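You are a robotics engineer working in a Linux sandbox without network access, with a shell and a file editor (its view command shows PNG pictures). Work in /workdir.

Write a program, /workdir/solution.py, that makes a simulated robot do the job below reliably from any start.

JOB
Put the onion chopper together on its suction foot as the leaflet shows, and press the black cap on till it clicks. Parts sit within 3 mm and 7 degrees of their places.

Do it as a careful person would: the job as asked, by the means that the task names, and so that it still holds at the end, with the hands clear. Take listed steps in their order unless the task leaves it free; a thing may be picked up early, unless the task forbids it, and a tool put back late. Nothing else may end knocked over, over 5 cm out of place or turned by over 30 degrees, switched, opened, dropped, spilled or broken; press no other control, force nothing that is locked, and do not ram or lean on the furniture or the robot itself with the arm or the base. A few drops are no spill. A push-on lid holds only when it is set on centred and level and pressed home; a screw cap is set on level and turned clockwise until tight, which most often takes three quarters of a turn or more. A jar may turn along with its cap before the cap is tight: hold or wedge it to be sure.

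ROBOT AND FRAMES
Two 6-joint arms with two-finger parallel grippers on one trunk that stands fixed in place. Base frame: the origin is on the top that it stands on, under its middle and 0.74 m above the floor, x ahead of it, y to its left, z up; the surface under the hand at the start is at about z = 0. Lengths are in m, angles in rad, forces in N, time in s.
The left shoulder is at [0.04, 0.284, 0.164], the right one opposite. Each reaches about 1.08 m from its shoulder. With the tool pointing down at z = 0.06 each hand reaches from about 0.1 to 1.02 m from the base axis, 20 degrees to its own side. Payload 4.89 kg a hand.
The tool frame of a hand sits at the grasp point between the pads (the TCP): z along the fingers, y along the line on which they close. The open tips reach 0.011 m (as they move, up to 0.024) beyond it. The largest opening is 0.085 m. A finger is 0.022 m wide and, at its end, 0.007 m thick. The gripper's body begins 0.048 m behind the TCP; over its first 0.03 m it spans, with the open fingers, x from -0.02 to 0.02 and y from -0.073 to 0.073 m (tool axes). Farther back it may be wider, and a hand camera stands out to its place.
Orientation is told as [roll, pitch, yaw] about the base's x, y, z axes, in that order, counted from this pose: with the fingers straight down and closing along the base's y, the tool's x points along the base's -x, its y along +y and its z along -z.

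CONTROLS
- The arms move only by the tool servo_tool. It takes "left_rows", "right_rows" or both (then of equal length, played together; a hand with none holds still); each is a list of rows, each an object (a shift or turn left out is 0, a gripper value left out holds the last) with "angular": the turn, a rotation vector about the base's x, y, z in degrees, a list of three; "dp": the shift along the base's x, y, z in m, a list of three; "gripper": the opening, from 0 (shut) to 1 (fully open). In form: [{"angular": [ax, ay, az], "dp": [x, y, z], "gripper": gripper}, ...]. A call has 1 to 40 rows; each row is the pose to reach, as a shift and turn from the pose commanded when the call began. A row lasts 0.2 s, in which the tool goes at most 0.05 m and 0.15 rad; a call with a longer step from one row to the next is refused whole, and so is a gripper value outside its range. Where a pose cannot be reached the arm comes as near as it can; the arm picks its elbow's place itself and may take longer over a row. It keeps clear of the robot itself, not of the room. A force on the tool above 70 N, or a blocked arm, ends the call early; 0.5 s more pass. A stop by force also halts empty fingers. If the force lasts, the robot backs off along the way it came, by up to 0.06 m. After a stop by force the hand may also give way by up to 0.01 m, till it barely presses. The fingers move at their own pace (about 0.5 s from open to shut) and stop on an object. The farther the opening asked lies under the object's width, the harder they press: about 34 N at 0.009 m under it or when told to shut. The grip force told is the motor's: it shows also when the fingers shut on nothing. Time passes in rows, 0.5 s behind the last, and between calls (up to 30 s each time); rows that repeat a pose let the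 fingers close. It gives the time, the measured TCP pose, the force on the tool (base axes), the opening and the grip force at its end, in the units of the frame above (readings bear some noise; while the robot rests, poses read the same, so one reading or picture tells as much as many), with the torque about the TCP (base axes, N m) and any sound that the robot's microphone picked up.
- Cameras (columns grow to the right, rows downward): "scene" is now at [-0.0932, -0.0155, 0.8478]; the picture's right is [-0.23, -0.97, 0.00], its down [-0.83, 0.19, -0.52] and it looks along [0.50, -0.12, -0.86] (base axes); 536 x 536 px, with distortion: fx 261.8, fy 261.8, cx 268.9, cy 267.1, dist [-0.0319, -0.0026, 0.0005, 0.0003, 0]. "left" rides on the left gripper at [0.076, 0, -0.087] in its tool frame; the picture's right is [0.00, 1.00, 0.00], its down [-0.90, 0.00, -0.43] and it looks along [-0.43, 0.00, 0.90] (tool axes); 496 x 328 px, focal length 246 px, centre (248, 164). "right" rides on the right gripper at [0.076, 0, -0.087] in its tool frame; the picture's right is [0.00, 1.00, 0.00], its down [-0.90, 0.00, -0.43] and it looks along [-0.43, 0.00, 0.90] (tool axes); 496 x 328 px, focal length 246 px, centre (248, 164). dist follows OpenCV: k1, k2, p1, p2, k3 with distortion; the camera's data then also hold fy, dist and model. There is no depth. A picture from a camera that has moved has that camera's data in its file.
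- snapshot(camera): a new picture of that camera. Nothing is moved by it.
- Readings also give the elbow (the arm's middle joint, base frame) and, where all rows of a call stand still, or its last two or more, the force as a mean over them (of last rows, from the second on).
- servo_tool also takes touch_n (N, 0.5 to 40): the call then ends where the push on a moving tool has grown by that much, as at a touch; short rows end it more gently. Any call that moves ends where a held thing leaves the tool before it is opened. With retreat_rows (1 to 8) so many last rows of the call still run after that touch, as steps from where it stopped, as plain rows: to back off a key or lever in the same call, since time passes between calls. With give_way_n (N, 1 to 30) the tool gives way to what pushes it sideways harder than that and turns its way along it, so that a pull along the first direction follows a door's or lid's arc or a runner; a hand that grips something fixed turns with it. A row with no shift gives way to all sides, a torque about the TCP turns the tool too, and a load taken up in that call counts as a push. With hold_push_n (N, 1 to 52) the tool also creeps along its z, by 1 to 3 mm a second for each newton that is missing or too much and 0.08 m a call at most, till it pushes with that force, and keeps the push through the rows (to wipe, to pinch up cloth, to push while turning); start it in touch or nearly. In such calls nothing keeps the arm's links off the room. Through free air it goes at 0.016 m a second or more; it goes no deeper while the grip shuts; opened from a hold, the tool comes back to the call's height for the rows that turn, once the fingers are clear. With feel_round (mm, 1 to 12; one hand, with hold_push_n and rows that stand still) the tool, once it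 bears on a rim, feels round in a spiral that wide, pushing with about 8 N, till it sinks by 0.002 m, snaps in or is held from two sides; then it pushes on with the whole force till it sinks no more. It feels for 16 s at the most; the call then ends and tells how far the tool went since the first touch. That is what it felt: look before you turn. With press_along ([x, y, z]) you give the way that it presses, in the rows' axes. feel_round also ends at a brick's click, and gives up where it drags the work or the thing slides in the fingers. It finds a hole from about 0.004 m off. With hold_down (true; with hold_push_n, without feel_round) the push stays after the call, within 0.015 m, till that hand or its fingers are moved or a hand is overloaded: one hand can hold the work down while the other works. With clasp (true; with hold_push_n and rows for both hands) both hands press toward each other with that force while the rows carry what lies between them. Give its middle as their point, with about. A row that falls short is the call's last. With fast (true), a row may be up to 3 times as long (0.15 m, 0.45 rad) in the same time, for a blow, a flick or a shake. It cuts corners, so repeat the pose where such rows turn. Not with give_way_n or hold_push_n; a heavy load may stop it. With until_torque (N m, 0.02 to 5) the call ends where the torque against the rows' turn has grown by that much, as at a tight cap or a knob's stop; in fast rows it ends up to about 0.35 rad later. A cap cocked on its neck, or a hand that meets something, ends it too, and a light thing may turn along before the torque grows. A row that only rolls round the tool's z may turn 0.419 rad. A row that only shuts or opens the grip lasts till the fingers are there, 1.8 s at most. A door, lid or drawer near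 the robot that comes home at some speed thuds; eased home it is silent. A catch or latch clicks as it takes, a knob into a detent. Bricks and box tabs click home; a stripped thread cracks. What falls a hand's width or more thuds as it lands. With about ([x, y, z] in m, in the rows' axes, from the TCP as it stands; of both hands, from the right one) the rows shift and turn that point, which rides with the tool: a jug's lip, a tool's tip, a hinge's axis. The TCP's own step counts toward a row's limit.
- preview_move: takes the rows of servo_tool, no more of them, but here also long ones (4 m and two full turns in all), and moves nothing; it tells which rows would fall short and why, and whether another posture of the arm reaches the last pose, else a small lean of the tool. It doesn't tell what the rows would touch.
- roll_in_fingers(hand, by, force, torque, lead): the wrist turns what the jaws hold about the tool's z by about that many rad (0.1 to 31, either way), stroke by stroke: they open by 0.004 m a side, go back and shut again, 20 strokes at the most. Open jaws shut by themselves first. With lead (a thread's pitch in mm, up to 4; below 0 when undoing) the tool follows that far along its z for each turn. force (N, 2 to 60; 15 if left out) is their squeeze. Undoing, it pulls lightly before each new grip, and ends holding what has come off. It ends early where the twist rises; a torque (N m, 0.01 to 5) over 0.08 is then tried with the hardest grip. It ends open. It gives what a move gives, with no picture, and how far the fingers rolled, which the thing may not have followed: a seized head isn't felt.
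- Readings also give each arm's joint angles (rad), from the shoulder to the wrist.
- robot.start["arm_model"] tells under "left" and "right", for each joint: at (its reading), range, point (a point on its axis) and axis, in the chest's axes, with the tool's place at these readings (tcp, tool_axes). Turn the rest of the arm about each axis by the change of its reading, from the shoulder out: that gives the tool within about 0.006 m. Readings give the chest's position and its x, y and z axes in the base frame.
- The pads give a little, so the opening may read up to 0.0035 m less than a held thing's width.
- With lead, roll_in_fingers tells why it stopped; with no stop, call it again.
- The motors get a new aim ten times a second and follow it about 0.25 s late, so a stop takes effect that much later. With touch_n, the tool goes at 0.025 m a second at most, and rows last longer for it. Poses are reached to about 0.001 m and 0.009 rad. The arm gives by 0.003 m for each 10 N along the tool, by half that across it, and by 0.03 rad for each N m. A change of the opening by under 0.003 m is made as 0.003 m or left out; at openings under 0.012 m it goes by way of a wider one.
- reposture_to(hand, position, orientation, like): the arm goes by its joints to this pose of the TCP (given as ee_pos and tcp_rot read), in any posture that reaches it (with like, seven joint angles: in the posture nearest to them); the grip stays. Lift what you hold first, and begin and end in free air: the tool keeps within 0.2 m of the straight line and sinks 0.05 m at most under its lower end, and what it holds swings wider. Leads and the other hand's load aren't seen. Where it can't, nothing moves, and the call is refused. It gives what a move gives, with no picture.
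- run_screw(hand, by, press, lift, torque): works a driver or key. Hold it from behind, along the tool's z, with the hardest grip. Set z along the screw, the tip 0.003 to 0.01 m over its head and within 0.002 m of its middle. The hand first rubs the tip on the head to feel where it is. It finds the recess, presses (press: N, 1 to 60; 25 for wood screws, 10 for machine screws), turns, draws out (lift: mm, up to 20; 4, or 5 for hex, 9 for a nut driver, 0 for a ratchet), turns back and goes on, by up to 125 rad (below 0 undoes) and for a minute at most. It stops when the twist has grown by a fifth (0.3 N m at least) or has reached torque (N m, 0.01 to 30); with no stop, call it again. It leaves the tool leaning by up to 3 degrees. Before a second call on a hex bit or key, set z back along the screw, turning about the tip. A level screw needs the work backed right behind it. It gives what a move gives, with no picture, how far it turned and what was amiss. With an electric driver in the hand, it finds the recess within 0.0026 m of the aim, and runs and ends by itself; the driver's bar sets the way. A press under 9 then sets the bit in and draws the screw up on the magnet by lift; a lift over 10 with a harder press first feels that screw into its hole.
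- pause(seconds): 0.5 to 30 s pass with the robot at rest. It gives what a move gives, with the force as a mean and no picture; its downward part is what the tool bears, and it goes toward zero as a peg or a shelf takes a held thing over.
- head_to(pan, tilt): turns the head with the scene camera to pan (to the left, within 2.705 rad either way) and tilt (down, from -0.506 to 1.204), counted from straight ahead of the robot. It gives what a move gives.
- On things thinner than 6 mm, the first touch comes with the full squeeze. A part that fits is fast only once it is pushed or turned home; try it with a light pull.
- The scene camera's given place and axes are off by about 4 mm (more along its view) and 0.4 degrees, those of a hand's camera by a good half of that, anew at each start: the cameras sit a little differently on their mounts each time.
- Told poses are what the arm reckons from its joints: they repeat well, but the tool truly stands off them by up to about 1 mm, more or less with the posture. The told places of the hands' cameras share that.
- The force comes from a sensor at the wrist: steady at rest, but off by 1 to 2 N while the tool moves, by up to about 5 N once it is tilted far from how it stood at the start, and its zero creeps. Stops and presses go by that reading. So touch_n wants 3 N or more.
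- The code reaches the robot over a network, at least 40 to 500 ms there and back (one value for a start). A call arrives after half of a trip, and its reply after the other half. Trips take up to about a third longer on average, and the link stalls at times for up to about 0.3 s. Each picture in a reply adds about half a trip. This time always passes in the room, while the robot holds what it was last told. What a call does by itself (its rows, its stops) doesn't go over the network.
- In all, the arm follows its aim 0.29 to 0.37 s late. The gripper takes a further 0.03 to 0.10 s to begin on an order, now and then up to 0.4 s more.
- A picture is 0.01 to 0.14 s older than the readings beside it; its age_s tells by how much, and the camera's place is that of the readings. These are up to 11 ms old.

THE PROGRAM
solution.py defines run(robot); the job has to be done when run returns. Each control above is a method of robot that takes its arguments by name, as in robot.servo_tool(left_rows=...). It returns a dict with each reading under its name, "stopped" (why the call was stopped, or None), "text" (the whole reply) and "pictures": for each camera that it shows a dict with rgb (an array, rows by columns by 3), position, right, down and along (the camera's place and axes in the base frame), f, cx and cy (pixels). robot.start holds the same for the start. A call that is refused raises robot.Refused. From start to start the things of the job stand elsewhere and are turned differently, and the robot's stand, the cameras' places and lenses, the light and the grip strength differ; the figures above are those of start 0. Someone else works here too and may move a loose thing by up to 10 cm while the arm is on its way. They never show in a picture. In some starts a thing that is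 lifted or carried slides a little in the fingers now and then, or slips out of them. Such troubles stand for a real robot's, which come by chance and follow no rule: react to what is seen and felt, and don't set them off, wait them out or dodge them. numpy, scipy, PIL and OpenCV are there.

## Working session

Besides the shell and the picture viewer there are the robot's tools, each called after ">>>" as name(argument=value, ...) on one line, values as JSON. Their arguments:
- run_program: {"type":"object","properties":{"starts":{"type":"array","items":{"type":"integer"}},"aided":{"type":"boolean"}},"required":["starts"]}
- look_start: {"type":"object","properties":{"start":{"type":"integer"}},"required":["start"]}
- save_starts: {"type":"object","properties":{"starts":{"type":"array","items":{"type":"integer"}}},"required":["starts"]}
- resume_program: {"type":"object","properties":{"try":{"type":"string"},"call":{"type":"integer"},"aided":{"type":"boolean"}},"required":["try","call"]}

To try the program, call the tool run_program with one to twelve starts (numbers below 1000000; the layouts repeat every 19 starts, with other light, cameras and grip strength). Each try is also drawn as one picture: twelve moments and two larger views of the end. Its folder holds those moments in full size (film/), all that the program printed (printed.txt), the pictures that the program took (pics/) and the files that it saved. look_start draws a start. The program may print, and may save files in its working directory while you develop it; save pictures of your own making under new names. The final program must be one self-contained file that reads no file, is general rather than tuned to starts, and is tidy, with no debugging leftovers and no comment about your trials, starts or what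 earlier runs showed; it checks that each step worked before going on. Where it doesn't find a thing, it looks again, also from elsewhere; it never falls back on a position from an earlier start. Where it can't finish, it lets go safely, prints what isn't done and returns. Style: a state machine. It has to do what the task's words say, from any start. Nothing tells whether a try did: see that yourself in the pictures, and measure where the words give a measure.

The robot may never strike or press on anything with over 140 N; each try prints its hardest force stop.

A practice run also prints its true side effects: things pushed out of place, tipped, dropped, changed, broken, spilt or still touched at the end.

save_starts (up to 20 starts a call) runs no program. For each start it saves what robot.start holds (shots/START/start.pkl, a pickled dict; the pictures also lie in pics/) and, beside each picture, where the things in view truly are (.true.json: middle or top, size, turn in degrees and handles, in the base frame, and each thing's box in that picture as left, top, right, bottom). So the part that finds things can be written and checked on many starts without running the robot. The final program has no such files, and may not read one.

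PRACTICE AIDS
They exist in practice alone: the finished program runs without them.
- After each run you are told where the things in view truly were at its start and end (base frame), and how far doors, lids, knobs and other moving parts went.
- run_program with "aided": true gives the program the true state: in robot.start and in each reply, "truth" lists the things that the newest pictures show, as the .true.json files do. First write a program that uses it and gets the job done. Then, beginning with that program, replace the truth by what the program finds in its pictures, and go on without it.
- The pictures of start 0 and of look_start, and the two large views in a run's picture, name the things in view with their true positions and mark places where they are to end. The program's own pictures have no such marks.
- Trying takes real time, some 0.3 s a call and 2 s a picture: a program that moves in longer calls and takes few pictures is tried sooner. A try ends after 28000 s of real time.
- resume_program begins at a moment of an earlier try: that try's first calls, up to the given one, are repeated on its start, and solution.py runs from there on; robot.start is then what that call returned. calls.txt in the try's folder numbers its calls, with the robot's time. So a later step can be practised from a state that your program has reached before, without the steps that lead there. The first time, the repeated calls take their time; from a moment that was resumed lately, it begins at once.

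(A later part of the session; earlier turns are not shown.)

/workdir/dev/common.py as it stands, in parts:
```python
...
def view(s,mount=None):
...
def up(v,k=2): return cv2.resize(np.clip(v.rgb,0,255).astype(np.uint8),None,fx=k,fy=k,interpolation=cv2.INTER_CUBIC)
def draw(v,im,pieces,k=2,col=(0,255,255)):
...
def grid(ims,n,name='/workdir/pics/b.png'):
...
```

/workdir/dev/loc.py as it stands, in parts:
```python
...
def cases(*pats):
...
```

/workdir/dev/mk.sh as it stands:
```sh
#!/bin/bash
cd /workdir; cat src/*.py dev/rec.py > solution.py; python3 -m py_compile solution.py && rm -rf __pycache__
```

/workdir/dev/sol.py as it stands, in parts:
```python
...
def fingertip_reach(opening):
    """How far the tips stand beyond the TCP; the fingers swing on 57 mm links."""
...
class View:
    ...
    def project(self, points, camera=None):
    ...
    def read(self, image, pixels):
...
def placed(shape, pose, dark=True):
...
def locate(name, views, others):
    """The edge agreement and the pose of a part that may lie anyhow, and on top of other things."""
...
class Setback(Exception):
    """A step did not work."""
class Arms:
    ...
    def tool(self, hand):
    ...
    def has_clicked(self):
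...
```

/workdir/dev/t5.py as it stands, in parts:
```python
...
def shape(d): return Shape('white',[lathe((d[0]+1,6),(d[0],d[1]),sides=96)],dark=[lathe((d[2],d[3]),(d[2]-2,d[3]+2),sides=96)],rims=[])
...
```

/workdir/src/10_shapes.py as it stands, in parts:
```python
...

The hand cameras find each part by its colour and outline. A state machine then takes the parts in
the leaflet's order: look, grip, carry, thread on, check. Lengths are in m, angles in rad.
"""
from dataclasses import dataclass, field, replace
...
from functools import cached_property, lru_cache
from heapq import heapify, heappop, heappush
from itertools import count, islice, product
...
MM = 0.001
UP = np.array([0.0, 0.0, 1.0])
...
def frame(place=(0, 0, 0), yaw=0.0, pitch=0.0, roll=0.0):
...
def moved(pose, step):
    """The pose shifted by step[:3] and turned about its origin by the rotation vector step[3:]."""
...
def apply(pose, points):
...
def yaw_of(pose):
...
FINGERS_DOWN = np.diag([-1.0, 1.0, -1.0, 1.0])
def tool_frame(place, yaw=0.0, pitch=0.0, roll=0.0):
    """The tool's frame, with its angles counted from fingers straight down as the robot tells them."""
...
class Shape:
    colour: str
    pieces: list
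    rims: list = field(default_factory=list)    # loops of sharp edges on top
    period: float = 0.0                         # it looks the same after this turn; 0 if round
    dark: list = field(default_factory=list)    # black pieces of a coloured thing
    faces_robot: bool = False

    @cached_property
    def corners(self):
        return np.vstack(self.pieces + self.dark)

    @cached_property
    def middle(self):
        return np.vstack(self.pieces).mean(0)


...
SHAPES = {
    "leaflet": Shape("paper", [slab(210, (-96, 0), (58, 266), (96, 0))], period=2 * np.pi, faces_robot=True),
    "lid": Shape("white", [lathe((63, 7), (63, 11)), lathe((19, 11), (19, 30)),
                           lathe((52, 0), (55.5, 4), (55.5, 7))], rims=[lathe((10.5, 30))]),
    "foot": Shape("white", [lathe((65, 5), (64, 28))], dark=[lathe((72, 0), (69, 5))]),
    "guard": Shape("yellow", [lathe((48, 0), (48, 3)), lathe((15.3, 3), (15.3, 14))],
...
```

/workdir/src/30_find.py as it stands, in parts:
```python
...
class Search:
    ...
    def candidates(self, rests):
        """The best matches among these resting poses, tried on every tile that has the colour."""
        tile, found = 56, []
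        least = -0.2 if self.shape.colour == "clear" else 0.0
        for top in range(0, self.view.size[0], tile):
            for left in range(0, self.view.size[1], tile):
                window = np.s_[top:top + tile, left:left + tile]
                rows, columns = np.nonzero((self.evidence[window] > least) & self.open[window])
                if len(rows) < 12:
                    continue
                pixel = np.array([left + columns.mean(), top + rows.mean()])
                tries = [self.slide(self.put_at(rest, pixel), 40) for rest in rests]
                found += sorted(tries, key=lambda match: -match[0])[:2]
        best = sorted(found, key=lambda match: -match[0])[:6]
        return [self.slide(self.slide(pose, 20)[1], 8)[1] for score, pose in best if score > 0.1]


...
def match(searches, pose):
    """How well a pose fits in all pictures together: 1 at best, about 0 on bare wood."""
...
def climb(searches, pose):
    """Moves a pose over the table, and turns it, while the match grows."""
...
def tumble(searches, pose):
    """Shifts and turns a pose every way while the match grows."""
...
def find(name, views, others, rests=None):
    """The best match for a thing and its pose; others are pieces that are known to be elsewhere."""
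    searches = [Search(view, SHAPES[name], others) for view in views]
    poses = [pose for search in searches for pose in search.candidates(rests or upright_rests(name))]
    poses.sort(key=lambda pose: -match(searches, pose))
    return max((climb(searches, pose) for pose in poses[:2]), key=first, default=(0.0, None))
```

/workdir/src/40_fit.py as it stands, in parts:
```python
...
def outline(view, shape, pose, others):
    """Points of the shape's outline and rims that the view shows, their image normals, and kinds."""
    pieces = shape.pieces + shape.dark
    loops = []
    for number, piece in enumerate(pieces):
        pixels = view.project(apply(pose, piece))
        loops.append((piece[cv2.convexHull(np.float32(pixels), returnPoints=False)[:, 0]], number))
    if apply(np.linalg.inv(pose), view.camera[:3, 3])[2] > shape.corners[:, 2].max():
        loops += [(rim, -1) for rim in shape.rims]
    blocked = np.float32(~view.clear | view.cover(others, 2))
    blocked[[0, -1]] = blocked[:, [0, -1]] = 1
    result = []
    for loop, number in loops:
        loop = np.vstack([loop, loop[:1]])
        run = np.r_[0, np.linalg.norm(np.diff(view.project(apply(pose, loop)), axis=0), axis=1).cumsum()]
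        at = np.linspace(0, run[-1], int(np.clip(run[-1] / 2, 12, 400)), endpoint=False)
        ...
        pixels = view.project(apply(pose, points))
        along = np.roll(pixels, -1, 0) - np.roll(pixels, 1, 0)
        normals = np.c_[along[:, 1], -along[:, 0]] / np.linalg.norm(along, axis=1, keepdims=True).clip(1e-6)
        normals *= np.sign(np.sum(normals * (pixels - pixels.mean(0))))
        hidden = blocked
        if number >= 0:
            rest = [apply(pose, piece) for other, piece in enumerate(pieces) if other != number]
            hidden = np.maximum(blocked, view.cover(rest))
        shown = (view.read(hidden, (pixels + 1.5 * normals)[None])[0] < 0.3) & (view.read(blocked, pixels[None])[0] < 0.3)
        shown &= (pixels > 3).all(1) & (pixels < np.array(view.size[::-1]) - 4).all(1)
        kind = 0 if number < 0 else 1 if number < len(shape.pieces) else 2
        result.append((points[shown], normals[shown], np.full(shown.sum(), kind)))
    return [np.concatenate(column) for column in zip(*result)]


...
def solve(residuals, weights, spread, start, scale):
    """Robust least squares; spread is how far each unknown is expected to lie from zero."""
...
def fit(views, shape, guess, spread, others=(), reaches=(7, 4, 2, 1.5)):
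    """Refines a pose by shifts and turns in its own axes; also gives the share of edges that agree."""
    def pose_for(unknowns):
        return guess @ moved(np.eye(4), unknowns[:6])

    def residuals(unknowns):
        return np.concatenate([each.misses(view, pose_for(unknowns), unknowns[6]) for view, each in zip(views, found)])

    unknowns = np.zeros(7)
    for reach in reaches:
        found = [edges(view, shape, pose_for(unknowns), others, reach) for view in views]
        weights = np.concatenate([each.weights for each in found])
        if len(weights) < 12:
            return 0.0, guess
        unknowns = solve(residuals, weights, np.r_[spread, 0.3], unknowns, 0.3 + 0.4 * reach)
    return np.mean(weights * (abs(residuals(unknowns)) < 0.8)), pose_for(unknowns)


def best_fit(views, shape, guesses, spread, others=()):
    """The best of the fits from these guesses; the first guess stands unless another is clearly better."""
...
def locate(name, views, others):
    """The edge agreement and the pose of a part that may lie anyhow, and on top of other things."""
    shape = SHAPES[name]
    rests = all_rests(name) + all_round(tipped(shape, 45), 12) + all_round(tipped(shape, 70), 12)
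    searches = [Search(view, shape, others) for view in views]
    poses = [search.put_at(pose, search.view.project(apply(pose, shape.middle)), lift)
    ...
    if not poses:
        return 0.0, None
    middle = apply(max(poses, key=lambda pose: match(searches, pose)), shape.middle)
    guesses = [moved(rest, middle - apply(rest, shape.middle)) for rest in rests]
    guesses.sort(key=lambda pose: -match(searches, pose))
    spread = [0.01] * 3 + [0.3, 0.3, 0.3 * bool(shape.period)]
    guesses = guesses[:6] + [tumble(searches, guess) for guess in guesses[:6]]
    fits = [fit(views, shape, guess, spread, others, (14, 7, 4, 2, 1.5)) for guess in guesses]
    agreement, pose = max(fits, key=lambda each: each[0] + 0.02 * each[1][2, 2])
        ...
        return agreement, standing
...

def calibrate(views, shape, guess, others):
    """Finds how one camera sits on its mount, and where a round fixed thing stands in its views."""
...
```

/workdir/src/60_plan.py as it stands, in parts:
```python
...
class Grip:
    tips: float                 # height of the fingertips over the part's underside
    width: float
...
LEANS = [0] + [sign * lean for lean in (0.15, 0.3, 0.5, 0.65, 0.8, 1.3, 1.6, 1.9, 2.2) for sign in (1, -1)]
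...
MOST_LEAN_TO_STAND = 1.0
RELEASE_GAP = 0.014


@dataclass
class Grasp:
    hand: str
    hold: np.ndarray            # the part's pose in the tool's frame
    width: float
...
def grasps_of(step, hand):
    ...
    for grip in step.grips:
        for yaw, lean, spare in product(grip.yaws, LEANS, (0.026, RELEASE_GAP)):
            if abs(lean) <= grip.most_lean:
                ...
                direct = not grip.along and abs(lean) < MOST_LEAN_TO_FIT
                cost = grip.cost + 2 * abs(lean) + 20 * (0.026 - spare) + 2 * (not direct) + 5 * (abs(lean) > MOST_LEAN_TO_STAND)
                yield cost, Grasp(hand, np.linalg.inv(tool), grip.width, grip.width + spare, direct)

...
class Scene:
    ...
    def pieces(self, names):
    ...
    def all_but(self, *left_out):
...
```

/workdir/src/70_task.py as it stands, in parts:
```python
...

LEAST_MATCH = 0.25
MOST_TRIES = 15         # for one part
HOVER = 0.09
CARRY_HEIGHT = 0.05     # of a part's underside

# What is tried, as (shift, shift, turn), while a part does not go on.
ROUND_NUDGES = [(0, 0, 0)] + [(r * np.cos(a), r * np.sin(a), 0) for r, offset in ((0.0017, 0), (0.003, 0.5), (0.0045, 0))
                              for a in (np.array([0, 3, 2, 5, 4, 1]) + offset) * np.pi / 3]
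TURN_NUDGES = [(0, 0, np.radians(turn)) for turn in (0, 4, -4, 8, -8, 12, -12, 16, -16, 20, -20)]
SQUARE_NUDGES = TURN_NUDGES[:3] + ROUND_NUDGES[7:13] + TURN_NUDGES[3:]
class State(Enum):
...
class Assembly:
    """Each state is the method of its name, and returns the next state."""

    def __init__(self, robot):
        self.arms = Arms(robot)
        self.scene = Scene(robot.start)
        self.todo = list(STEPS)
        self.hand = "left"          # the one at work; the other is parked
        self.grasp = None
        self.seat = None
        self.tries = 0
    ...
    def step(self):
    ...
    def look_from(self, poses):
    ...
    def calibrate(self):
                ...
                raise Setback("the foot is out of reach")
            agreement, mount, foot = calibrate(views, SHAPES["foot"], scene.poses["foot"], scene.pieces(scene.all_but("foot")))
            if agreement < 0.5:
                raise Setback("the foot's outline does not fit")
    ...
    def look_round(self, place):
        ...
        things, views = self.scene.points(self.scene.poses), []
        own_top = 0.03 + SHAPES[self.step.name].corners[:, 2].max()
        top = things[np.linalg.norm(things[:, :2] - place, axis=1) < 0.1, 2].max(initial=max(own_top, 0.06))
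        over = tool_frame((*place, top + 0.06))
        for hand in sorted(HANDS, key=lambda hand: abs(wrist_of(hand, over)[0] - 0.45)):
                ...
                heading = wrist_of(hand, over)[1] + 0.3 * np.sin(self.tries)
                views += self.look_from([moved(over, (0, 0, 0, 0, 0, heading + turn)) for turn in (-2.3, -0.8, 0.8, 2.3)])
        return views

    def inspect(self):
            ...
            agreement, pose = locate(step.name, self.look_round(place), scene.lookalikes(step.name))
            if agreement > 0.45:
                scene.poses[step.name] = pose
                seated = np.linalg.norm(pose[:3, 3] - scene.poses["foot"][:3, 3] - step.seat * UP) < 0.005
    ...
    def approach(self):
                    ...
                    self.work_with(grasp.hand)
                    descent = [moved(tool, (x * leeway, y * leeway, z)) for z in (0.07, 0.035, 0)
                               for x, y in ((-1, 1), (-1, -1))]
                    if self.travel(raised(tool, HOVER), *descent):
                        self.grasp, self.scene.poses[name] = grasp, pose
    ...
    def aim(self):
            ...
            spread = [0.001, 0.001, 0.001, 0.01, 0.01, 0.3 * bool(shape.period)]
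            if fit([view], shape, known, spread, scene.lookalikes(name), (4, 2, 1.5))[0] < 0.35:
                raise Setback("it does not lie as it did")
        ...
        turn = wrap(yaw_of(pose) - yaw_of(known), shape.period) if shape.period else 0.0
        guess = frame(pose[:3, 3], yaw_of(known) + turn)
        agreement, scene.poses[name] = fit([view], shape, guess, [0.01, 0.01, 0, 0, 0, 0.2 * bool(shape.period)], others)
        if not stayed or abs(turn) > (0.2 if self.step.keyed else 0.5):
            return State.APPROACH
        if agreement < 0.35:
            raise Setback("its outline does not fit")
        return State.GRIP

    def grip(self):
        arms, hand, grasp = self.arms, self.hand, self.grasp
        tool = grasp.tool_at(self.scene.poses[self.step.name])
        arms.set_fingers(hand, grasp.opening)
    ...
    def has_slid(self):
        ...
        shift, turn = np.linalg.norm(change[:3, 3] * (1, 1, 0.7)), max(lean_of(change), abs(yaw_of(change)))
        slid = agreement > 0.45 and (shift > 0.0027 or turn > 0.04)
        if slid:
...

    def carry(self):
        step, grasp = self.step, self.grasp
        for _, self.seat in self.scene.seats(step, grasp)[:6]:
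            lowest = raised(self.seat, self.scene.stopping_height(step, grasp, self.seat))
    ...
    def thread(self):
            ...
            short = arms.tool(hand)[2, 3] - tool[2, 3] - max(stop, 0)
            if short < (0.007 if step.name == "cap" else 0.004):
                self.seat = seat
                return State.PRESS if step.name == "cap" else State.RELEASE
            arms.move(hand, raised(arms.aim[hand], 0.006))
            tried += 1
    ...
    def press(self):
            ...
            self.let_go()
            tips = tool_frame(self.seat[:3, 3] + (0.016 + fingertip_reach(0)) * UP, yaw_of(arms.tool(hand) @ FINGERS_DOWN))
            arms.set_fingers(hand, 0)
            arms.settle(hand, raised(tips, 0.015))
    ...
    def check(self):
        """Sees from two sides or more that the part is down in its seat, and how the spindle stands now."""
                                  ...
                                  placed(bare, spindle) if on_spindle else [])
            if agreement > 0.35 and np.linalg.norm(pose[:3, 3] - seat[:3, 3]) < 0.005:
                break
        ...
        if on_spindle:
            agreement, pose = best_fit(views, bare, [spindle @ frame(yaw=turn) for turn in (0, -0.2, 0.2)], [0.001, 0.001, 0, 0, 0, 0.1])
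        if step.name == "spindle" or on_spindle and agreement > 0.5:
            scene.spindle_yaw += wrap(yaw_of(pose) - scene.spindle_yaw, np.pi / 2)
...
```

```bash
cd /workdir; python3 - <<'E'
def sub(f,a,b):
    f='src/'+f; s=open(f).read(); assert s.count(a)==1,(f,a,s.count(a)); open(f,'w').write(s.replace(a,b))
# shapes
sub('10_shapes.py','''The hand cameras find each part by its colour and outline. A state machine then takes the parts in
the leaflet's order: look, grip, carry, thread on, check. Lengths are in m, angles in rad.
''','''The hand cameras find each part by its colour and outline. A state machine (Assembly, at the end)
then takes the parts in the leaflet's order: look, grip, carry, thread on, check.
Lengths are in m and angles in rad, except that shapes are drawn in mm.
''')
# find
sub('30_find.py','''                found += sorted(tries, key=lambda match: -match[0])[:2]
        best = sorted(found, key=lambda match: -match[0])[:6]
''','''                found += nlargest(2, tries, key=first)
        best = nlargest(6, found, key=first)
''')
sub('10_shapes.py','from heapq import heapify, heappop, heappush','from heapq import heapify, heappop, heappush, nlargest')
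sub('30_find.py','''    poses.sort(key=lambda pose: -match(searches, pose))
    return max((climb(searches, pose) for pose in poses[:2]), key=first, default=(0.0, None))
''','''    best = nlargest(2, poses, key=lambda pose: match(searches, pose))
    return max((climb(searches, pose) for pose in best), key=first, default=(0.0, None))
''')
# fit
sub('40_fit.py','''        shown = (view.read(hidden, (pixels + 1.5 * normals)[None])[0] < 0.3) & (view.read(blocked, pixels[None])[0] < 0.3)
''','''        shown = view.read(hidden, (pixels + 1.5 * normals)[None])[0] < 0.3
        shown &= view.read(blocked, pixels[None])[0] < 0.3
''')
sub('40_fit.py','''        weights = np.concatenate([each.weights for each in found])
        if len(weights) < 12:
            return 0.0, guess
        unknowns = solve(residuals, weights, np.r_[spread, 0.3]''','''        if sum(len(each.weights) for each in found) < 12:
            return 0.0, guess
        weights = np.concatenate([each.weights for each in found])
        unknowns = solve(residuals, weights, np.r_[spread, 0.3]''')
sub('40_fit.py','''    guesses = [moved(rest, middle - apply(rest, shape.middle)) for rest in rests]
    guesses.sort(key=lambda pose: -match(searches, pose))
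    spread = [0.01] * 3 + [0.3, 0.3, 0.3 * bool(shape.period)]
    guesses = guesses[:6] + [tumble(searches, guess) for guess in guesses[:6]]
''','''    guesses = [moved(rest, middle - apply(rest, shape.middle)) for rest in rests]
    guesses = nlargest(6, guesses, key=lambda pose: match(searches, pose))
    guesses += [tumble(searches, guess) for guess in guesses]
    spread = [0.01] * 3 + [0.3, 0.3, 0.3 * bool(shape.period)]
''')
# plan
sub('60_plan.py','''                cost = grip.cost + 2 * abs(lean) + 20 * (0.026 - spare) + 2 * (not direct) + 5 * (abs(lean) > MOST_LEAN_TO_STAND)
''','''                regrips = 2 * (not direct) + 5 * (abs(lean) > MOST_LEAN_TO_STAND)
                cost = grip.cost + 2 * abs(lean) + 20 * (APPROACH_GAP - spare) + regrips
''')
sub('60_plan.py','product(grip.yaws, LEANS, (0.026, RELEASE_GAP))','product(grip.yaws, LEANS, (APPROACH_GAP, RELEASE_GAP))')
sub('60_plan.py','''RELEASE_GAP = 0.014
''','''APPROACH_GAP = 0.026        # how much wider than a part the fingers open to take it,
RELEASE_GAP = 0.014         # and to let it go
''')
sub('60_plan.py','''    tips: float                 # height''','''    """A place on a part where the fingers can take it."""
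    tips: float                 # height''')
sub('60_plan.py','''class Grasp:
''','''class Grasp:
    """One hand's way to hold a part."""
''')
# task
sub('70_task.py','''LEAST_MATCH = 0.25
MOST_TRIES = 15         # for one part
HOVER = 0.09
CARRY_HEIGHT = 0.05     # of a part's underside
''','''LEAST_MATCH = 0.25      # of colour and shape, to find a thing
LEAST_AGREEMENT = 0.35  # of edges, to confirm a pose
SURE_AGREEMENT = 0.45   # of edges, to believe a pose that was not expected
MOST_TRIES = 15         # for one part
HOVER = 0.09            # height over the grasp from which a part is measured
CARRY_HEIGHT = 0.05     # of a part's underside
''')
sub('70_task.py','''ROUND_NUDGES = [(0, 0, 0)] + [(r * np.cos(a), r * np.sin(a), 0) for r, offset in ((0.0017, 0), (0.003, 0.5), (0.0045, 0))
                              for a in (np.array([0, 3, 2, 5, 4, 1]) + offset) * np.pi / 3]
''','''ROUND_NUDGES = [(0, 0, 0)] + [(radius * np.cos(way), radius * np.sin(way), 0)
                              for radius, offset in ((0.0017, 0), (0.003, 0.5), (0.0045, 0))
                              for way in (np.array([0, 3, 2, 5, 4, 1]) + offset) * np.pi / 3]
''')
sub('70_task.py','''    """Each state is the method of its name, and returns the next state."""
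''','''    """Each state is the method of its name, and returns the next state.

    At the start:     SURVEY > CALIBRATE
    For each part:    APPROACH > AIM > GRIP > CARRY > THREAD > (PRESS) > RELEASE > CHECK
    To grip it anew:  SET_DOWN > APPROACH
    After a setback:  RECOVER > SURVEY > INSPECT > APPROACH
    At the end:       FINISH
    """
''')
sub('70_task.py','''            agreement, mount, foot = calibrate(views, SHAPES["foot"], scene.poses["foot"], scene.pieces(scene.all_but("foot")))
''','''            others = scene.pieces(scene.all_but("foot"))
            agreement, mount, foot = calibrate(views, SHAPES["foot"], scene.poses["foot"], others)
''')
sub('70_task.py','''                views += self.look_from([moved(over, (0, 0, 0, 0, 0, heading + turn)) for turn in (-2.3, -0.8, 0.8, 2.3)])
''','''                views += self.look_from([tool_frame(over[:3, 3], heading + turn) for turn in (-2.3, -0.8, 0.8, 2.3)])
''')
sub('70_task.py','''            if agreement > 0.45:
                scene.poses[step.name] = pose''','''            if agreement > SURE_AGREEMENT:
                scene.poses[step.name] = pose''')
sub('70_task.py','(4, 2, 1.5))[0] < 0.35:','(4, 2, 1.5))[0] < LEAST_AGREEMENT:')
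sub('70_task.py','''        guess = frame(pose[:3, 3], yaw_of(known) + turn)
        agreement, scene.poses[name] = fit([view], shape, guess, [0.01, 0.01, 0, 0, 0, 0.2 * bool(shape.period)], others)
''','''        guesses = [frame(pose[:3, 3] + (x * MM, y * MM, 0), yaw_of(known) + turn)
                   for x, y in ((0, 0), (4, 0), (-4, 0), (0, 4), (0, -4))]
        spread = [0.01, 0.01, 0, 0, 0, 0.2 * bool(shape.period)]
        agreement, scene.poses[name] = best_fit([view], shape, guesses, spread, others)
''')
sub('70_task.py','''        if agreement < 0.35:
            raise Setback("its outline''','''        if agreement < LEAST_AGREEMENT:
            raise Setback("its outline''')
sub('70_task.py','slid = agreement > 0.45 and','slid = agreement > SURE_AGREEMENT and')
sub('70_task.py','''            tips = tool_frame(self.seat[:3, 3] + (0.016 + fingertip_reach(0)) * UP, yaw_of(arms.tool(hand) @ FINGERS_DOWN))
''','''            top = self.seat[:3, 3] + SHAPES["cap"].height * UP
            tips = tool_frame(top + fingertip_reach(0) * UP, yaw_of(arms.tool(hand) @ FINGERS_DOWN))
''')
sub('10_shapes.py','''    @cached_property
    def middle(self):''','''    @cached_property
    def height(self):
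        return self.corners[:, 2].max()

    @cached_property
    def middle(self):''')
sub('70_task.py','''        own_top = 0.03 + SHAPES[self.step.name].corners[:, 2].max()
        top = things[np.linalg.norm(things[:, :2] - place, axis=1) < 0.1, 2].max(initial=max(own_top, 0.06))
''','''        own_top = SHAPES["foot"].height + max(SHAPES[self.step.name].height, 0.032)
        top = things[np.linalg.norm(things[:, :2] - place, axis=1) < 0.1, 2].max(initial=own_top)
''')
sub('40_fit.py','[2] > shape.corners[:, 2].max():','[2] > shape.height:')
sub('70_task.py','if agreement > 0.35 and np.linalg.norm','if agreement > LEAST_AGREEMENT and np.linalg.norm')
sub('70_task.py','''            agreement, pose = best_fit(views, bare, [spindle @ frame(yaw=turn) for turn in (0, -0.2, 0.2)], [0.001, 0.001, 0, 0, 0, 0.1])
''','''            guesses = [spindle @ frame(yaw=turn) for turn in (0, -0.2, 0.2)]
            agreement, pose = best_fit(views, bare, guesses, [0.001, 0.001, 0, 0, 0, 0.1])
''')
sub('70_task.py','''    def grip(self):
''','''    def grip(self):
        """Goes down to the part and shuts the fingers; their width tells whether they have it."""
''')
sub('70_task.py','''    def carry(self):
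''','''    def carry(self):
        """Brings the part over its seat, in a turn that lets the hand follow it down."""
''')
sub('70_task.py','''                    descent = [moved(tool, (x * leeway, y * leeway, z)) for z in (0.07, 0.035, 0)
                               for x, y in ((-1, 1), (-1, -1))]
''','''                    descent = [moved(tool, (-leeway, side * leeway, z)) for z in (0.07, 0.035, 0) for side in (1, -1)]
''')
E
cat src/*.py | awk 'length>120{print length": "$0}'
cat src/*.py > /tmp/s.py; python3 - <<'E'
import ast,re
s=open('/tmp/s.py').read(); t=ast.parse(s)
names=[]
for n in ast.walk(t):
    if isinstance(n,(ast.FunctionDef,ast.ClassDef)): names.append(n.name)
    if isinstance(n,ast.alias): names.append((n.asname or n.name))
for n in t.body:
    if isinstance(n,ast.Assign): names+= [x.id for x in n.targets if isinstance(x,ast.Name)]
print([n for n in set(names) if len(re.findall(r'\b'+n+r'\b',s))<2])
# unused locals
for f in ast.walk(t):
    if isinstance(f,ast.FunctionDef):
        st={x.id for x in ast.walk(f) if isinstance(x,ast.Name) and isinstance(x.ctx,ast.Store)}|{a.arg for a in f.args.args}
        ld={x.id for x in ast.walk(f) if isinstance(x,ast.Name) and isinstance(x.ctx,ast.Load)}
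        u=st-ld-{'_','self'}
        if u: print(f.name,u)
print(len(s.splitlines()))
E
```

```text
['release', 'set_down', 'recover', 'approach', 'press', 'inspect', 'finish', 'survey']
1515
```

```bash
cd /workdir; python3 - <<'E'
def sub(f,a,b):
    f='src/'+f; s=open(f).read(); assert s.count(a)==1,(f,a,s.count(a)); open(f,'w').write(s.replace(a,b))
sub('70_task.py','''            if short < (0.007 if step.name == "cap" else 0.004):
                self.seat = seat
                return State.PRESS if step.name == "cap" else State.RELEASE
''','''            if (short < 0.007 or arms.has_clicked()) if step.name == "cap" else short < 0.004:
                self.seat = seat
                return State.PRESS if step.name == "cap" else State.RELEASE
''')
E
dev/mk.sh; cp -r src bak/v5a
```

```text
(no output)
```

>>> run_program(starts=[100,101,102,103,104,105,106,107,108,109,110,111], aided=true)

```text
start 100: the program ran to its end; ended at 616 s after 278 calls; force stops 0; side effects: none; picture: runs/026_start100/film.png
truly, at the start (base frame, m): crank chopper bowl middle [0.412, 0.104, 0.04], turned -14.0 degrees; square spindle middle [0.303, 0.175, 0.062], turned 97.0 degrees; green paddle middle [0.157, 0.008, 0.01], turned 170.0 degrees; spacer ring middle [0.193, 0.137, 0.007], turned 82.0 degrees; orange paddle middle [0.484, 0.305, 0.01], turned -122.0 degrees; splash guard middle [0.48, -0.407, 0.007], turned 150.0 degrees; crank chopper lid middle [0.405, -0.227, 0.015], turned 51.0 degrees; crank middle [0.247, -0.367, 0.022], turned 61.0 degrees; spindle cap middle [0.247, -0.14, 0.008], turned 64.0 degrees; leaflet middle [0.677, -0.019, 0.133], turned -85.0 degrees
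truly, at the end (base frame, m): crank chopper bowl middle [0.37, -0.05, 0.056], turned -37.0 degrees; square spindle middle [0.37, -0.05, 0.082], turned -179.0 degrees; crank chopper lid middle [0.371, -0.05, 0.103], turned 75.0 degrees; crank middle [0.371, -0.08, 0.14], turned -89.0 degrees; spindle cap middle [0.37, -0.05, 0.143], turned 62.0 degrees
The chopper is together and the cap has clicked.

start 101: the program ran to its end; ended at 744 s after 310 calls; force stops 0; side effects: none; picture: runs/026_start101/film.png
truly, at the start (base frame, m): crank chopper bowl middle [0.145, 0.031, 0.04], turned 72.0 degrees; square spindle middle [0.415, 0.0, 0.062], turned 155.0 degrees; green paddle middle [0.243, 0.339, 0.01], turned -105.0 degrees; spacer ring middle [0.314, 0.211, 0.007], turned 0.0 degrees; orange paddle middle [0.578, 0.26, 0.01], turned 83.0 degrees; splash guard middle [0.483, -0.476, 0.007], turned -96.0 degrees; crank chopper lid middle [0.333, -0.205, 0.015], turned -57.0 degrees; crank middle [0.121, -0.303, 0.022], turned 66.0 degrees; spindle cap middle [0.306, -0.415, 0.008], turned 113.0 degrees; leaflet middle [0.636, -0.083, 0.133], turned -87.0 degrees
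truly, at the end (base frame, m): crank chopper bowl middle [0.32, -0.05, 0.056], turned 140.0 degrees; crank chopper lid middle [0.321, -0.05, 0.103], turned -35.0 degrees; crank middle [0.321, -0.081, 0.14], turned -89.0 degrees; spindle cap middle [0.32, -0.05, 0.143], turned 159.0 degrees
The chopper is together and the cap has clicked.

start 102: the program ran to its end; ended at 515 s after 265 calls; force stops 0; side effects: none; picture: runs/026_start102/film.png
truly, at the start (base frame, m): crank chopper bowl middle [0.448, 0.134, 0.04], turned -143.0 degrees; square spindle middle [0.183, 0.033, 0.062], turned -163.0 degrees; green paddle middle [0.272, 0.15, 0.01], turned -102.0 degrees; spacer ring middle [0.372, 0.405, 0.007], turned -87.0 degrees; orange paddle middle [0.419, 0.315, 0.01], turned 105.0 degrees; splash guard middle [0.619, -0.302, 0.007], turned 18.0 degrees; crank chopper lid middle [0.465, -0.219, 0.015], turned 79.0 degrees; crank middle [0.158, -0.145, 0.022], turned -155.0 degrees; spindle cap middle [0.328, -0.202, 0.008], turned -87.0 degrees; leaflet middle [0.678, 0.014, 0.133], turned -89.0 degrees
truly, at the end (base frame, m): crank chopper bowl middle [0.371, -0.049, 0.056], turned -162.0 degrees; square spindle middle [0.371, -0.049, 0.082], turned -92.0 degrees; green paddle middle [0.371, -0.049, 0.036], turned -93.0 degrees; spacer ring middle [0.371, -0.05, 0.053], turned -156.0 degrees; orange paddle middle [0.371, -0.05, 0.07], turned 177.0 degrees; splash guard middle [0.371, -0.05, 0.087], turned 61.0 degrees; crank chopper lid middle [0.371, -0.05, 0.103], turned 122.0 degrees; crank middle [0.37, -0.08, 0.14], turned -92.0 degrees; spindle cap middle [0.371, -0.05, 0.143], turned -67.0 degrees
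The chopper is together and the cap has clicked.

start 103: the program ran to its end; ended at 806 s after 326 calls; force stops 0; side effects: none; picture: runs/026_start103/film.png
truly, at the start (base frame, m): crank chopper bowl middle [0.217, 0.0, 0.04], turned 80.0 degrees; square spindle middle [0.474, -0.057, 0.062], turned -178.0 degrees; green paddle middle [0.26, 0.18, 0.01], turned -84.0 degrees; spacer ring middle [0.463, 0.059, 0.007], turned -166.0 degrees; orange paddle middle [0.373, 0.249, 0.01], turned -72.0 degrees; splash guard middle [0.33, -0.393, 0.007], turned 28.0 degrees; crank chopper lid middle [0.424, -0.204, 0.015], turned -72.0 degrees; crank middle [0.197, -0.331, 0.022], turned 15.0 degrees; spindle cap middle [0.298, -0.2, 0.008], turned 160.0 degrees; leaflet middle [0.626, -0.092, 0.133], turned -87.0 degrees
truly, at the end (base frame, m): crank chopper bowl middle [0.371, -0.05, 0.056], turned 80.0 degrees; square spindle middle [0.371, -0.05, 0.082], turned 180.0 degrees; crank chopper lid middle [0.371, -0.049, 0.103], turned -51.0 degrees; crank middle [0.371, -0.08, 0.14], turned -90.0 degrees; spindle cap middle [0.371, -0.05, 0.143], turned -177.0 degrees
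GRIP (spacer): the fingers did not shut to its width
The chopper is together and the cap has clicked.

start 104: the program ran to its end; ended at 590 s after 285 calls; force stops 0; side effects: none; picture: runs/026_start104/film.png
truly, at the start (base frame, m): crank chopper bowl middle [0.371, 0.127, 0.04], turned 62.0 degrees; square spindle middle [0.247, 0.019, 0.062], turned 28.0 degrees; green paddle middle [0.237, 0.174, 0.01], turned 61.0 degrees; spacer ring middle [0.38, 0.288, 0.007], turned 16.0 degrees; orange paddle middle [0.273, 0.314, 0.01], turned 83.0 degrees; splash guard middle [0.379, -0.252, 0.007], turned 170.0 degrees; crank chopper lid middle [0.285, -0.407, 0.015], turned -70.0 degrees; crank middle [0.1, -0.142, 0.022], turned 13.0 degrees; spindle cap middle [0.179, -0.253, 0.008], turned 35.0 degrees; leaflet middle [0.673, -0.053, 0.133], turned -92.0 degrees
truly, at the end (base frame, m): crank chopper bowl middle [0.37, -0.051, 0.056], turned 39.0 degrees; crank chopper lid middle [0.37, -0.051, 0.103], turned -48.0 degrees; crank middle [0.371, -0.081, 0.14], turned -89.0 degrees; spindle cap middle [0.37, -0.05, 0.143], turned 58.0 degrees
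The chopper is together and the cap has clicked.

start 105: the program ran to its end; ended at 646 s after 272 calls; force stops 0; side effects: none; picture: runs/026_start105/film.png
truly, at the start (base frame, m): crank chopper bowl middle [0.457, 0.308, 0.04], turned 79.0 degrees; square spindle middle [0.016, 0.132, 0.062], turned -108.0 degrees; green paddle middle [0.343, 0.09, 0.01], turned 122.0 degrees; spacer ring middle [0.209, 0.313, 0.007], turned -129.0 degrees; orange paddle middle [0.222, 0.169, 0.01], turned 130.0 degrees; splash guard middle [0.38, -0.253, 0.007], turned 0.0 degrees; crank chopper lid middle [0.189, -0.251, 0.015], turned 77.0 degrees; crank middle [0.275, -0.388, 0.022], turned -29.0 degrees; spindle cap middle [0.12, 0.016, 0.008], turned 146.0 degrees; leaflet middle [0.587, -0.049, 0.133], turned -90.0 degrees
truly, at the end (base frame, m): crank chopper bowl middle [0.27, -0.051, 0.056], turned 34.0 degrees; crank chopper lid middle [0.271, -0.052, 0.103], turned 101.0 degrees; crank middle [0.271, -0.082, 0.14], turned -90.0 degrees; spindle cap middle [0.271, -0.052, 0.143], turned -105.0 degrees
The chopper is together and the cap has clicked.

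start 106: the program ran to its end; ended at 770 s after 337 calls; force stops 0; side effects: none; picture: runs/026_start106/film.png
truly, at the start (base frame, m): crank chopper bowl middle [0.439, 0.133, 0.04], turned 98.0 degrees; square spindle middle [0.36, -0.176, 0.062], turned 177.0 degrees; green paddle middle [0.293, 0.148, 0.01], turned -137.0 degrees; spacer ring middle [0.372, 0.296, 0.007], turned -48.0 degrees; orange paddle middle [0.456, 0.347, 0.01], turned 98.0 degrees; splash guard middle [0.464, -0.254, 0.007], turned 84.0 degrees; crank chopper lid middle [0.134, -0.226, 0.015], turned -167.0 degrees; crank middle [0.338, -0.303, 0.022], turned 118.0 degrees; leaflet middle [0.685, 0.051, 0.133], turned -87.0 degrees
truly, at the end (base frame, m): crank chopper bowl middle [0.371, -0.05, 0.056], turned 75.0 degrees; crank chopper lid middle [0.372, -0.051, 0.103], turned -146.0 degrees; crank middle [0.371, -0.082, 0.14], turned -90.0 degrees; spindle cap middle [0.371, -0.051, 0.143], turned -46.0 degrees
GRIP (spacer): the fingers did not shut to its width
The chopper is together and the cap has clicked.

start 107: the program ran to its end; ended at 738 s after 313 calls; force stops 0; side effects: none; picture: runs/026_start107/film.png
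truly, at the start (base frame, m): crank chopper bowl middle [0.38, 0.125, 0.04], turned -102.0 degrees; square spindle middle [0.317, 0.343, 0.062], turned -171.0 degrees; green paddle middle [0.114, 0.271, 0.01], turned 30.0 degrees; spacer ring middle [0.274, 0.053, 0.007], turned 165.0 degrees; orange paddle middle [0.004, 0.108, 0.01], turned 134.0 degrees; splash guard middle [0.315, -0.443, 0.007], turned 90.0 degrees; crank chopper lid middle [0.368, -0.235, 0.015], turned 153.0 degrees; crank middle [0.193, -0.272, 0.022], turned 66.0 degrees; leaflet middle [0.608, -0.167, 0.133], turned -92.0 degrees
truly, at the end (base frame, m): crank chopper bowl middle [0.271, -0.1, 0.056], turned -124.0 degrees; crank chopper lid middle [0.271, -0.101, 0.103], turned -166.0 degrees; crank middle [0.27, -0.132, 0.14], turned -91.0 degrees; spindle cap middle [0.271, -0.101, 0.143], turned -37.0 degrees
The chopper is together and the cap has clicked.

start 108: the program ran to its end; ended at 760 s after 340 calls; force stops 0; side effects: none; picture: runs/026_start108/film.png
truly, at the start (base frame, m): crank chopper bowl middle [0.408, 0.143, 0.04], turned 180.0 degrees; square spindle middle [0.283, -0.066, 0.062], turned -147.0 degrees; green paddle middle [0.521, 0.262, 0.01], turned 61.0 degrees; spacer ring middle [0.229, 0.133, 0.007], turned 158.0 degrees; orange paddle middle [0.239, 0.202, 0.01], turned 21.0 degrees; splash guard middle [0.221, -0.224, 0.007], turned -57.0 degrees; crank chopper lid middle [0.433, -0.261, 0.015], turned -157.0 degrees; crank middle [0.286, 0.057, 0.022], turned 179.0 degrees; spindle cap middle [0.212, -0.102, 0.008], turned 157.0 degrees; leaflet middle [0.653, -0.092, 0.133], turned -83.0 degrees
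truly, at the end (base frame, m): crank chopper bowl middle [0.37, -0.05, 0.056], turned 158.0 degrees; square spindle middle [0.37, -0.05, 0.082], turned 179.0 degrees; crank chopper lid middle [0.371, -0.05, 0.103], turned -115.0 degrees; crank middle [0.37, -0.081, 0.14], turned -91.0 degrees; spindle cap middle [0.37, -0.05, 0.143], turned -145.0 degrees
GRIP (cap): the fingers did not shut to its width
The chopper is together and the cap has clicked.

start 109: the program ran to its end; ended at 669 s after 303 calls; force stops 0; side effects: none; picture: runs/026_start109/film.png
truly, at the start (base frame, m): crank chopper bowl middle [0.19, 0.143, 0.04], turned 124.0 degrees; square spindle middle [0.392, 0.253, 0.062], turned -9.0 degrees; green paddle middle [0.377, 0.147, 0.01], turned -52.0 degrees; spacer ring middle [0.311, 0.303, 0.007], turned -48.0 degrees; orange paddle middle [0.45, 0.381, 0.01], turned 37.0 degrees; splash guard middle [0.334, -0.508, 0.007], turned -38.0 degrees; crank chopper lid middle [0.382, -0.274, 0.015], turned 167.0 degrees; crank middle [0.24, -0.092, 0.022], turned -17.0 degrees; spindle cap middle [0.329, -0.156, 0.008], turned 140.0 degrees; leaflet middle [0.636, -0.117, 0.133], turned -78.0 degrees
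truly, at the end (base frame, m): crank chopper bowl middle [0.371, -0.05, 0.056], turned 90.0 degrees; square spindle middle [0.37, -0.05, 0.082], turned -2.0 degrees; green paddle middle [0.37, -0.05, 0.036], turned -92.0 degrees; spacer ring middle [0.37, -0.05, 0.053], turned -90.0 degrees; orange paddle middle [0.37, -0.05, 0.07], turned -2.0 degrees; crank chopper lid middle [0.371, -0.05, 0.103], turned -151.0 degrees; crank middle [0.37, -0.081, 0.14], turned -92.0 degrees; spindle cap middle [0.37, -0.05, 0.143], turned 143.0 degrees
AIM (bowl): it is not where it was
The chopper is together and the cap has clicked.

start 110: the program ran to its end; ended at 686 s after 318 calls; force stops 0; side effects: none; picture: runs/026_start110/film.png
truly, at the start (base frame, m): crank chopper bowl middle [0.48, 0.068, 0.04], turned 82.0 degrees; square spindle middle [0.238, 0.262, 0.062], turned -73.0 degrees; green paddle middle [0.247, 0.142, 0.01], turned 22.0 degrees; spacer ring middle [0.449, 0.175, 0.007], turned 161.0 degrees; orange paddle middle [0.478, 0.353, 0.01], turned -32.0 degrees; splash guard middle [0.128, -0.249, 0.007], turned -9.0 degrees; crank chopper lid middle [0.483, -0.234, 0.015], turned -174.0 degrees; crank middle [0.26, -0.135, 0.022], turned 45.0 degrees; spindle cap middle [0.502, -0.126, 0.008], turned -63.0 degrees; leaflet middle [0.687, -0.163, 0.133], turned -89.0 degrees
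truly, at the end (base frame, m): crank chopper bowl middle [0.371, -0.05, 0.056], turned 59.0 degrees; square spindle middle [0.371, -0.049, 0.082], turned -90.0 degrees; splash guard middle [0.37, -0.049, 0.087], turned 13.0 degrees; crank chopper lid middle [0.371, -0.049, 0.103], turned -129.0 degrees; crank middle [0.371, -0.08, 0.14], turned -90.0 degrees; spindle cap middle [0.371, -0.049, 0.143], turned -39.0 degrees
GRIP (spacer): the fingers did not shut to its width
The chopper is together and the cap has clicked.

start 111: the program ran to its end; ended at 613 s after 261 calls; force stops 0; side effects: none; picture: runs/026_start111/film.png
truly, at the start (base frame, m): crank chopper bowl middle [0.417, 0.161, 0.04], turned -118.0 degrees; square spindle middle [0.169, 0.135, 0.062], turned 12.0 degrees; green paddle middle [0.378, 0.316, 0.01], turned -161.0 degrees; spacer ring middle [0.246, 0.205, 0.007], turned 124.0 degrees; orange paddle middle [0.562, 0.384, 0.01], turned -136.0 degrees; splash guard middle [0.408, -0.483, 0.007], turned -30.0 degrees; crank chopper lid middle [0.447, -0.129, 0.015], turned 0.0 degrees; crank middle [0.404, -0.319, 0.022], turned 84.0 degrees; spindle cap middle [0.305, -0.175, 0.008], turned -177.0 degrees; leaflet middle [0.701, 0.067, 0.133], turned -89.0 degrees
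truly, at the end (base frame, m): crank chopper bowl middle [0.37, 0.0, 0.056], turned -141.0 degrees; square spindle middle [0.371, 0.0, 0.082], turned 89.0 degrees; green paddle middle [0.37, 0.0, 0.036], turned 90.0 degrees; spacer ring middle [0.371, 0.001, 0.053], turned 104.0 degrees; orange paddle middle [0.371, 0.0, 0.07], turned 179.0 degrees; splash guard middle [0.37, 0.001, 0.087], turned 36.0 degrees; crank chopper lid middle [0.371, 0.001, 0.103], turned 22.0 degrees; crank middle [0.371, -0.03, 0.14], turned -91.0 degrees; spindle cap middle [0.371, 0.0, 0.143], turned -155.0 degrees
The chopper is together and the cap has clicked.
```

```bash
cd /workdir; for r in 103 106 108 109 110; do echo == $r; grep -B5 -A24 'RAISED' runs/026_start$r/log.txt | grep -E 'APPROACH ->|find (spacer|cap|bowl) 1|locate|RAISED|bestfit (spacer|cap|bowl)' | cut -c1-120; done; sed -i "s/'fit'/'fit'/" dev/ev.py; grep -n "fit" dev/ev.py | head; grep -h -c ' hold' runs/026_*/log.txt | tr '\n' ' '
```

```text
== 103
133 APPROACH -> AIM spacer left [0.465 0.058 0.026] lean 0.00 twist -0.30 57 True cpu 0.7
134   find spacer 1 0.63 [465.6 59.2 0.0] 0.00
134   bestfit spacer 0.98 [-0.7 -0.1 0.0 0.0 0.0 0.0] -45.00 180.00
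139 GRIP RAISED Setback('the fingers did not shut to its width')
179   locate spacer 4 0.99 [461.6 114.1 7.0] 0.00 true [460.0 113.0 7.0] 0
181 APPROACH -> AIM spacer left [0.462 0.114 0.026] lean 0.00 twist 0.17 57 True cpu 0.7
182   find spacer 1 0.64 [461.8 114.0 -0.0] 0.00
182   bestfit spacer 0.98 [-0.5 0.1 0.0 0.0 0.0 0.0] -12.43 180.00
202 APPROACH -> AIM orange left [0.375 0.249 0.029] lean 0.00 twist -1.13 55 True cpu 0.3
== 106
133 APPROACH -> AIM spacer left [0.372 0.297 0.026] lean 0.00 twist -0.03 57 True cpu 0.7
134   find spacer 1 0.63 [372.3 295.4 0.0] 0.00
134   bestfit spacer 0.96 [-0.5 -0.1 0.0 0.0 0.0 0.0] 0.00 -180.00
139 GRIP RAISED Setback('the fingers did not shut to its width')
179   locate spacer 4 0.95 [299.7 254.0 7.0] 0.00 true [299.0 255.0 7.0] 0
181 APPROACH -> AIM spacer left [0.300 0.254 0.026] lean 0.00 twist -0.26 57 True cpu 0.8
182   find spacer 1 0.61 [299.3 254.2 0.0] 0.00
182   bestfit spacer 0.99 [0.0 0.1 0.0 0.0 0.0 0.0] -22.50 -180.00
203 APPROACH -> AIM orange left [0.456 0.347 0.029] lean 0.00 twist 1.56 55 True cpu 0.7
== 108
268 APPROACH -> AIM cap right [0.213 -0.102 0.027] lean 0.00 twist 0.05 52 True cpu 3.1
269   find cap 1 0.50 [211.6 -101.4 0.0] 0.00
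269   bestfit cap 0.84 [-1.0 -0.2 0.0 0.0 0.0 0.0] 45.00 179.00
274 GRIP RAISED Setback('the fingers did not shut to its width')
314   locate cap 4 0.77 [242.9 -36.4 11.3] 18.14 true [244.0 -36.0 8.0] 0
316 APPROACH -> AIM cap right [0.245 -0.038 0.032] lean 0.05 twist -0.88 52 True cpu 1.1
== 109
 62 APPROACH -> AIM bowl left [0.189 0.142 0.047] lean 0.00 twist -0.10 32 True cpu 0.6
 63   find bowl 1 0.00 None None
 63 AIM RAISED Setback('it is not where it was')
 99   locate bowl 4 0.79 [171.6 218.5 40.0] 0.00 true [173.0 218.0 40.0] 0
101 APPROACH -> AIM bowl right [0.172 0.219 0.047] lean 0.00 twist 0.13 32 True cpu 0.7
102   find bowl 1 0.39 [171.6 217.7 0.0] 0.00
102   bestfit bowl 0.71 [0.2 -0.2 0.0 0.0 0.0 0.0] 75.55 -9.00
== 110
134 APPROACH -> AIM spacer left [0.447 0.175 0.026] lean 0.00 twist -0.12 57 True cpu 0.5
135   find spacer 1 0.65 [449.7 173.3 0.0] 0.00
135   bestfit spacer 0.95 [-0.6 0.2 0.0 0.0 0.0 0.0] -22.50 -90.00
140 GRIP RAISED Setback('the fingers did not shut to its width')
180   locate spacer 4 0.93 [356.4 145.4 7.0] 0.00 true [356.0 147.0 7.0] 0
182 APPROACH -> AIM spacer left [0.356 0.145 0.026] lean 0.00 twist -0.34 57 True cpu 0.8
183   find spacer 1 0.63 [356.6 145.2 0.0] 0.00
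183   bestfit spacer 0.94 [-0.7 0.2 0.0 0.0 0.0 0.0] -43.10 -90.00
204 APPROACH -> AIM orange left [0.479 0.352 0.029] lean 0.00 twist -0.70 55 True cpu 0.5
12:        if w[1] in('find','fit','bestfit','hold','cal'): pend.append(l)
22:            if w[1]=='CHECK' and sum(' fit ' in p for p in pend)>1: out+=pend
29:                if w[1]=='CHECK' and u[1]=='fit': M['-dist '+u[2]].append((-np.linalg.norm([float(x) for x in re.search(r'\[(.*?)\]',p).group(1).split()][:3]),d[-7:]))
9 10 9 9 9 9 9 9 10 9 9 9 
```

```bash
cd /workdir; tail -32 runs/026_start108/log.txt | cut -c1-130; cd dev; python3 loc.py '024_*' '025_*' '026_*'; cat > t26.py <<'E'
from common import *
from loc import *
ims=[]
for d,n,name,V,others,t in cases('026_start108'):
    a,p=locate(name,V,others); st=frame((*t['centre'][:2],0))
    a2,p2=best_fit(V,SHAPES[name],[frame((*p[:2,3],0))],[0.01,0.01,0,0,0,0],others); print(a,a2,p2[:3,3])
    for v in V:
        K=6; im=up(v,K); draw(v,im,placed(SHAPES[name],p),K,(255,0,0)); draw(v,im,placed(SHAPES[name],p2),K,(0,255,0))
        x,y=np.int32(v.project(apply(st,SHAPES[name].middle))); ims.append(im[(y-35)*K:(y+35)*K,(x-35)*K:(x+35)*K])
grid(ims,4)
E
python3 t26.py
```

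```text
243 AIM -> GRIP cpu 0.3
247 GRIP -> CARRY cpu 0.0
249 CARRY -> THREAD cpu 0.6
250   hold crank 0.87 [2.6 0.0 1.1 0.0 -0.4 -0.6]
252 THREAD -> RELEASE short -0.09 cpu 0.4
256 RELEASE -> CHECK cpu 0.0
262   fit crank 0.55 [1.4 0.4 0.5 0.0 0.0 -1.1]
262   bestfit shaft 0.64 [0.2 -1.1 0.0 0.0 0.0 -1.0] -0.95 179.00
262 CHECK -> APPROACH cpu 0.5
268 APPROACH -> AIM cap right [0.213 -0.102 0.027] lean 0.00 twist 0.05 52 True cpu 3.1
269   find cap 1 0.50 [211.6 -101.4 0.0] 0.00
269   bestfit cap 0.84 [-1.0 -0.2 0.0 0.0 0.0 0.0] 45.00 179.00
269 AIM -> GRIP cpu 0.1
274 GRIP RAISED Setback('the fingers did not shut to its width')
276 RECOVER -> SURVEY cpu 0.0
298   find cap 6 0.59 [236.3 -38.9 13.0] 90.00
298 SURVEY -> INSPECT cpu 5.1
314   locate cap 4 0.77 [242.9 -36.4 11.3] 18.14 true [244.0 -36.0 8.0] 0
314 INSPECT -> APPROACH cpu 5.8
316 APPROACH -> AIM cap right [0.245 -0.038 0.032] lean 0.05 twist -0.88 52 True cpu 1.1
317   fit cap 0.76 [-0.3 0.2 -0.4 0.0 0.0 0.0]
317 AIM -> GRIP cpu 0.0
321 GRIP -> CARRY cpu 0.0
323 CARRY -> THREAD cpu 0.4
324   hold cap 0.76 [2.1 0.0 -2.2 0.0 -9.8 0.0]
326 THREAD -> PRESS short 2.64 cpu 0.1
327   heard snap
327 PRESS -> RELEASE cpu 0.0
330 RELEASE -> CHECK cpu 0.0
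336   fit cap 0.89 [0.2 -0.7 -0.1 0.0 0.0 0.0]
336 CHECK -> FINISH cpu 0.4
340 FINISH -> END cpu 1.3
024_start81 149 green 4 0.86 [ 0.2 -0.4 -0. ] tilt 0 true 0 z 0.01 3s
024_start81 249 orange 4 0.75 [ 0.7 -0.1 -0. ] tilt 0 true 0 z 0.01 3s
024_start81 379 crank 6 0.74 [ 0.2 -0.3  0. ] tilt 0 true 0 z 0.022 7s
024_start81 424 crank 4 0.86 [-1.5  0.4  0. ] tilt 0 true 0 z 0.022 4s
024_start82 199 orange 4 0.73 [ 0.  -0.8  0. ] tilt 0 true 0 z 0.01 3s
024_start88 286 lid 4 0.99 [-0.3 -0.5 -0. ] tilt 0 true 0 z 0.015 9s
025_start94 247 lid 4 0.99 [1.1 0.2 0. ] tilt 0 true 0 z 0.015 9s
025_start98 274 crank 4 0.82 [-1.  -0.3  0. ] tilt 0 true 0 z 0.022 4s
026_start103 179 spacer 4 0.99 [1.6 1.1 0. ] tilt 0 true 0 z 0.007 1s
026_start106 179 spacer 4 0.95 [ 0.7 -1.   0. ] tilt 0 true 0 z 0.007 1s
026_start108 314 cap 4 0.77 [-1.1 -0.4  3.3] tilt 18 true 0 z 0.008 1s
026_start109 99 bowl 4 0.79 [-1.4  0.5  0. ] tilt 0 true 0 z 0.04 18s
026_start110 180 spacer 4 0.93 [ 0.4 -1.6  0. ] tilt 0 true 0 z 0.007 1s
0.76608187 0.9408284 [ 0.2 -0.   0. ]
```

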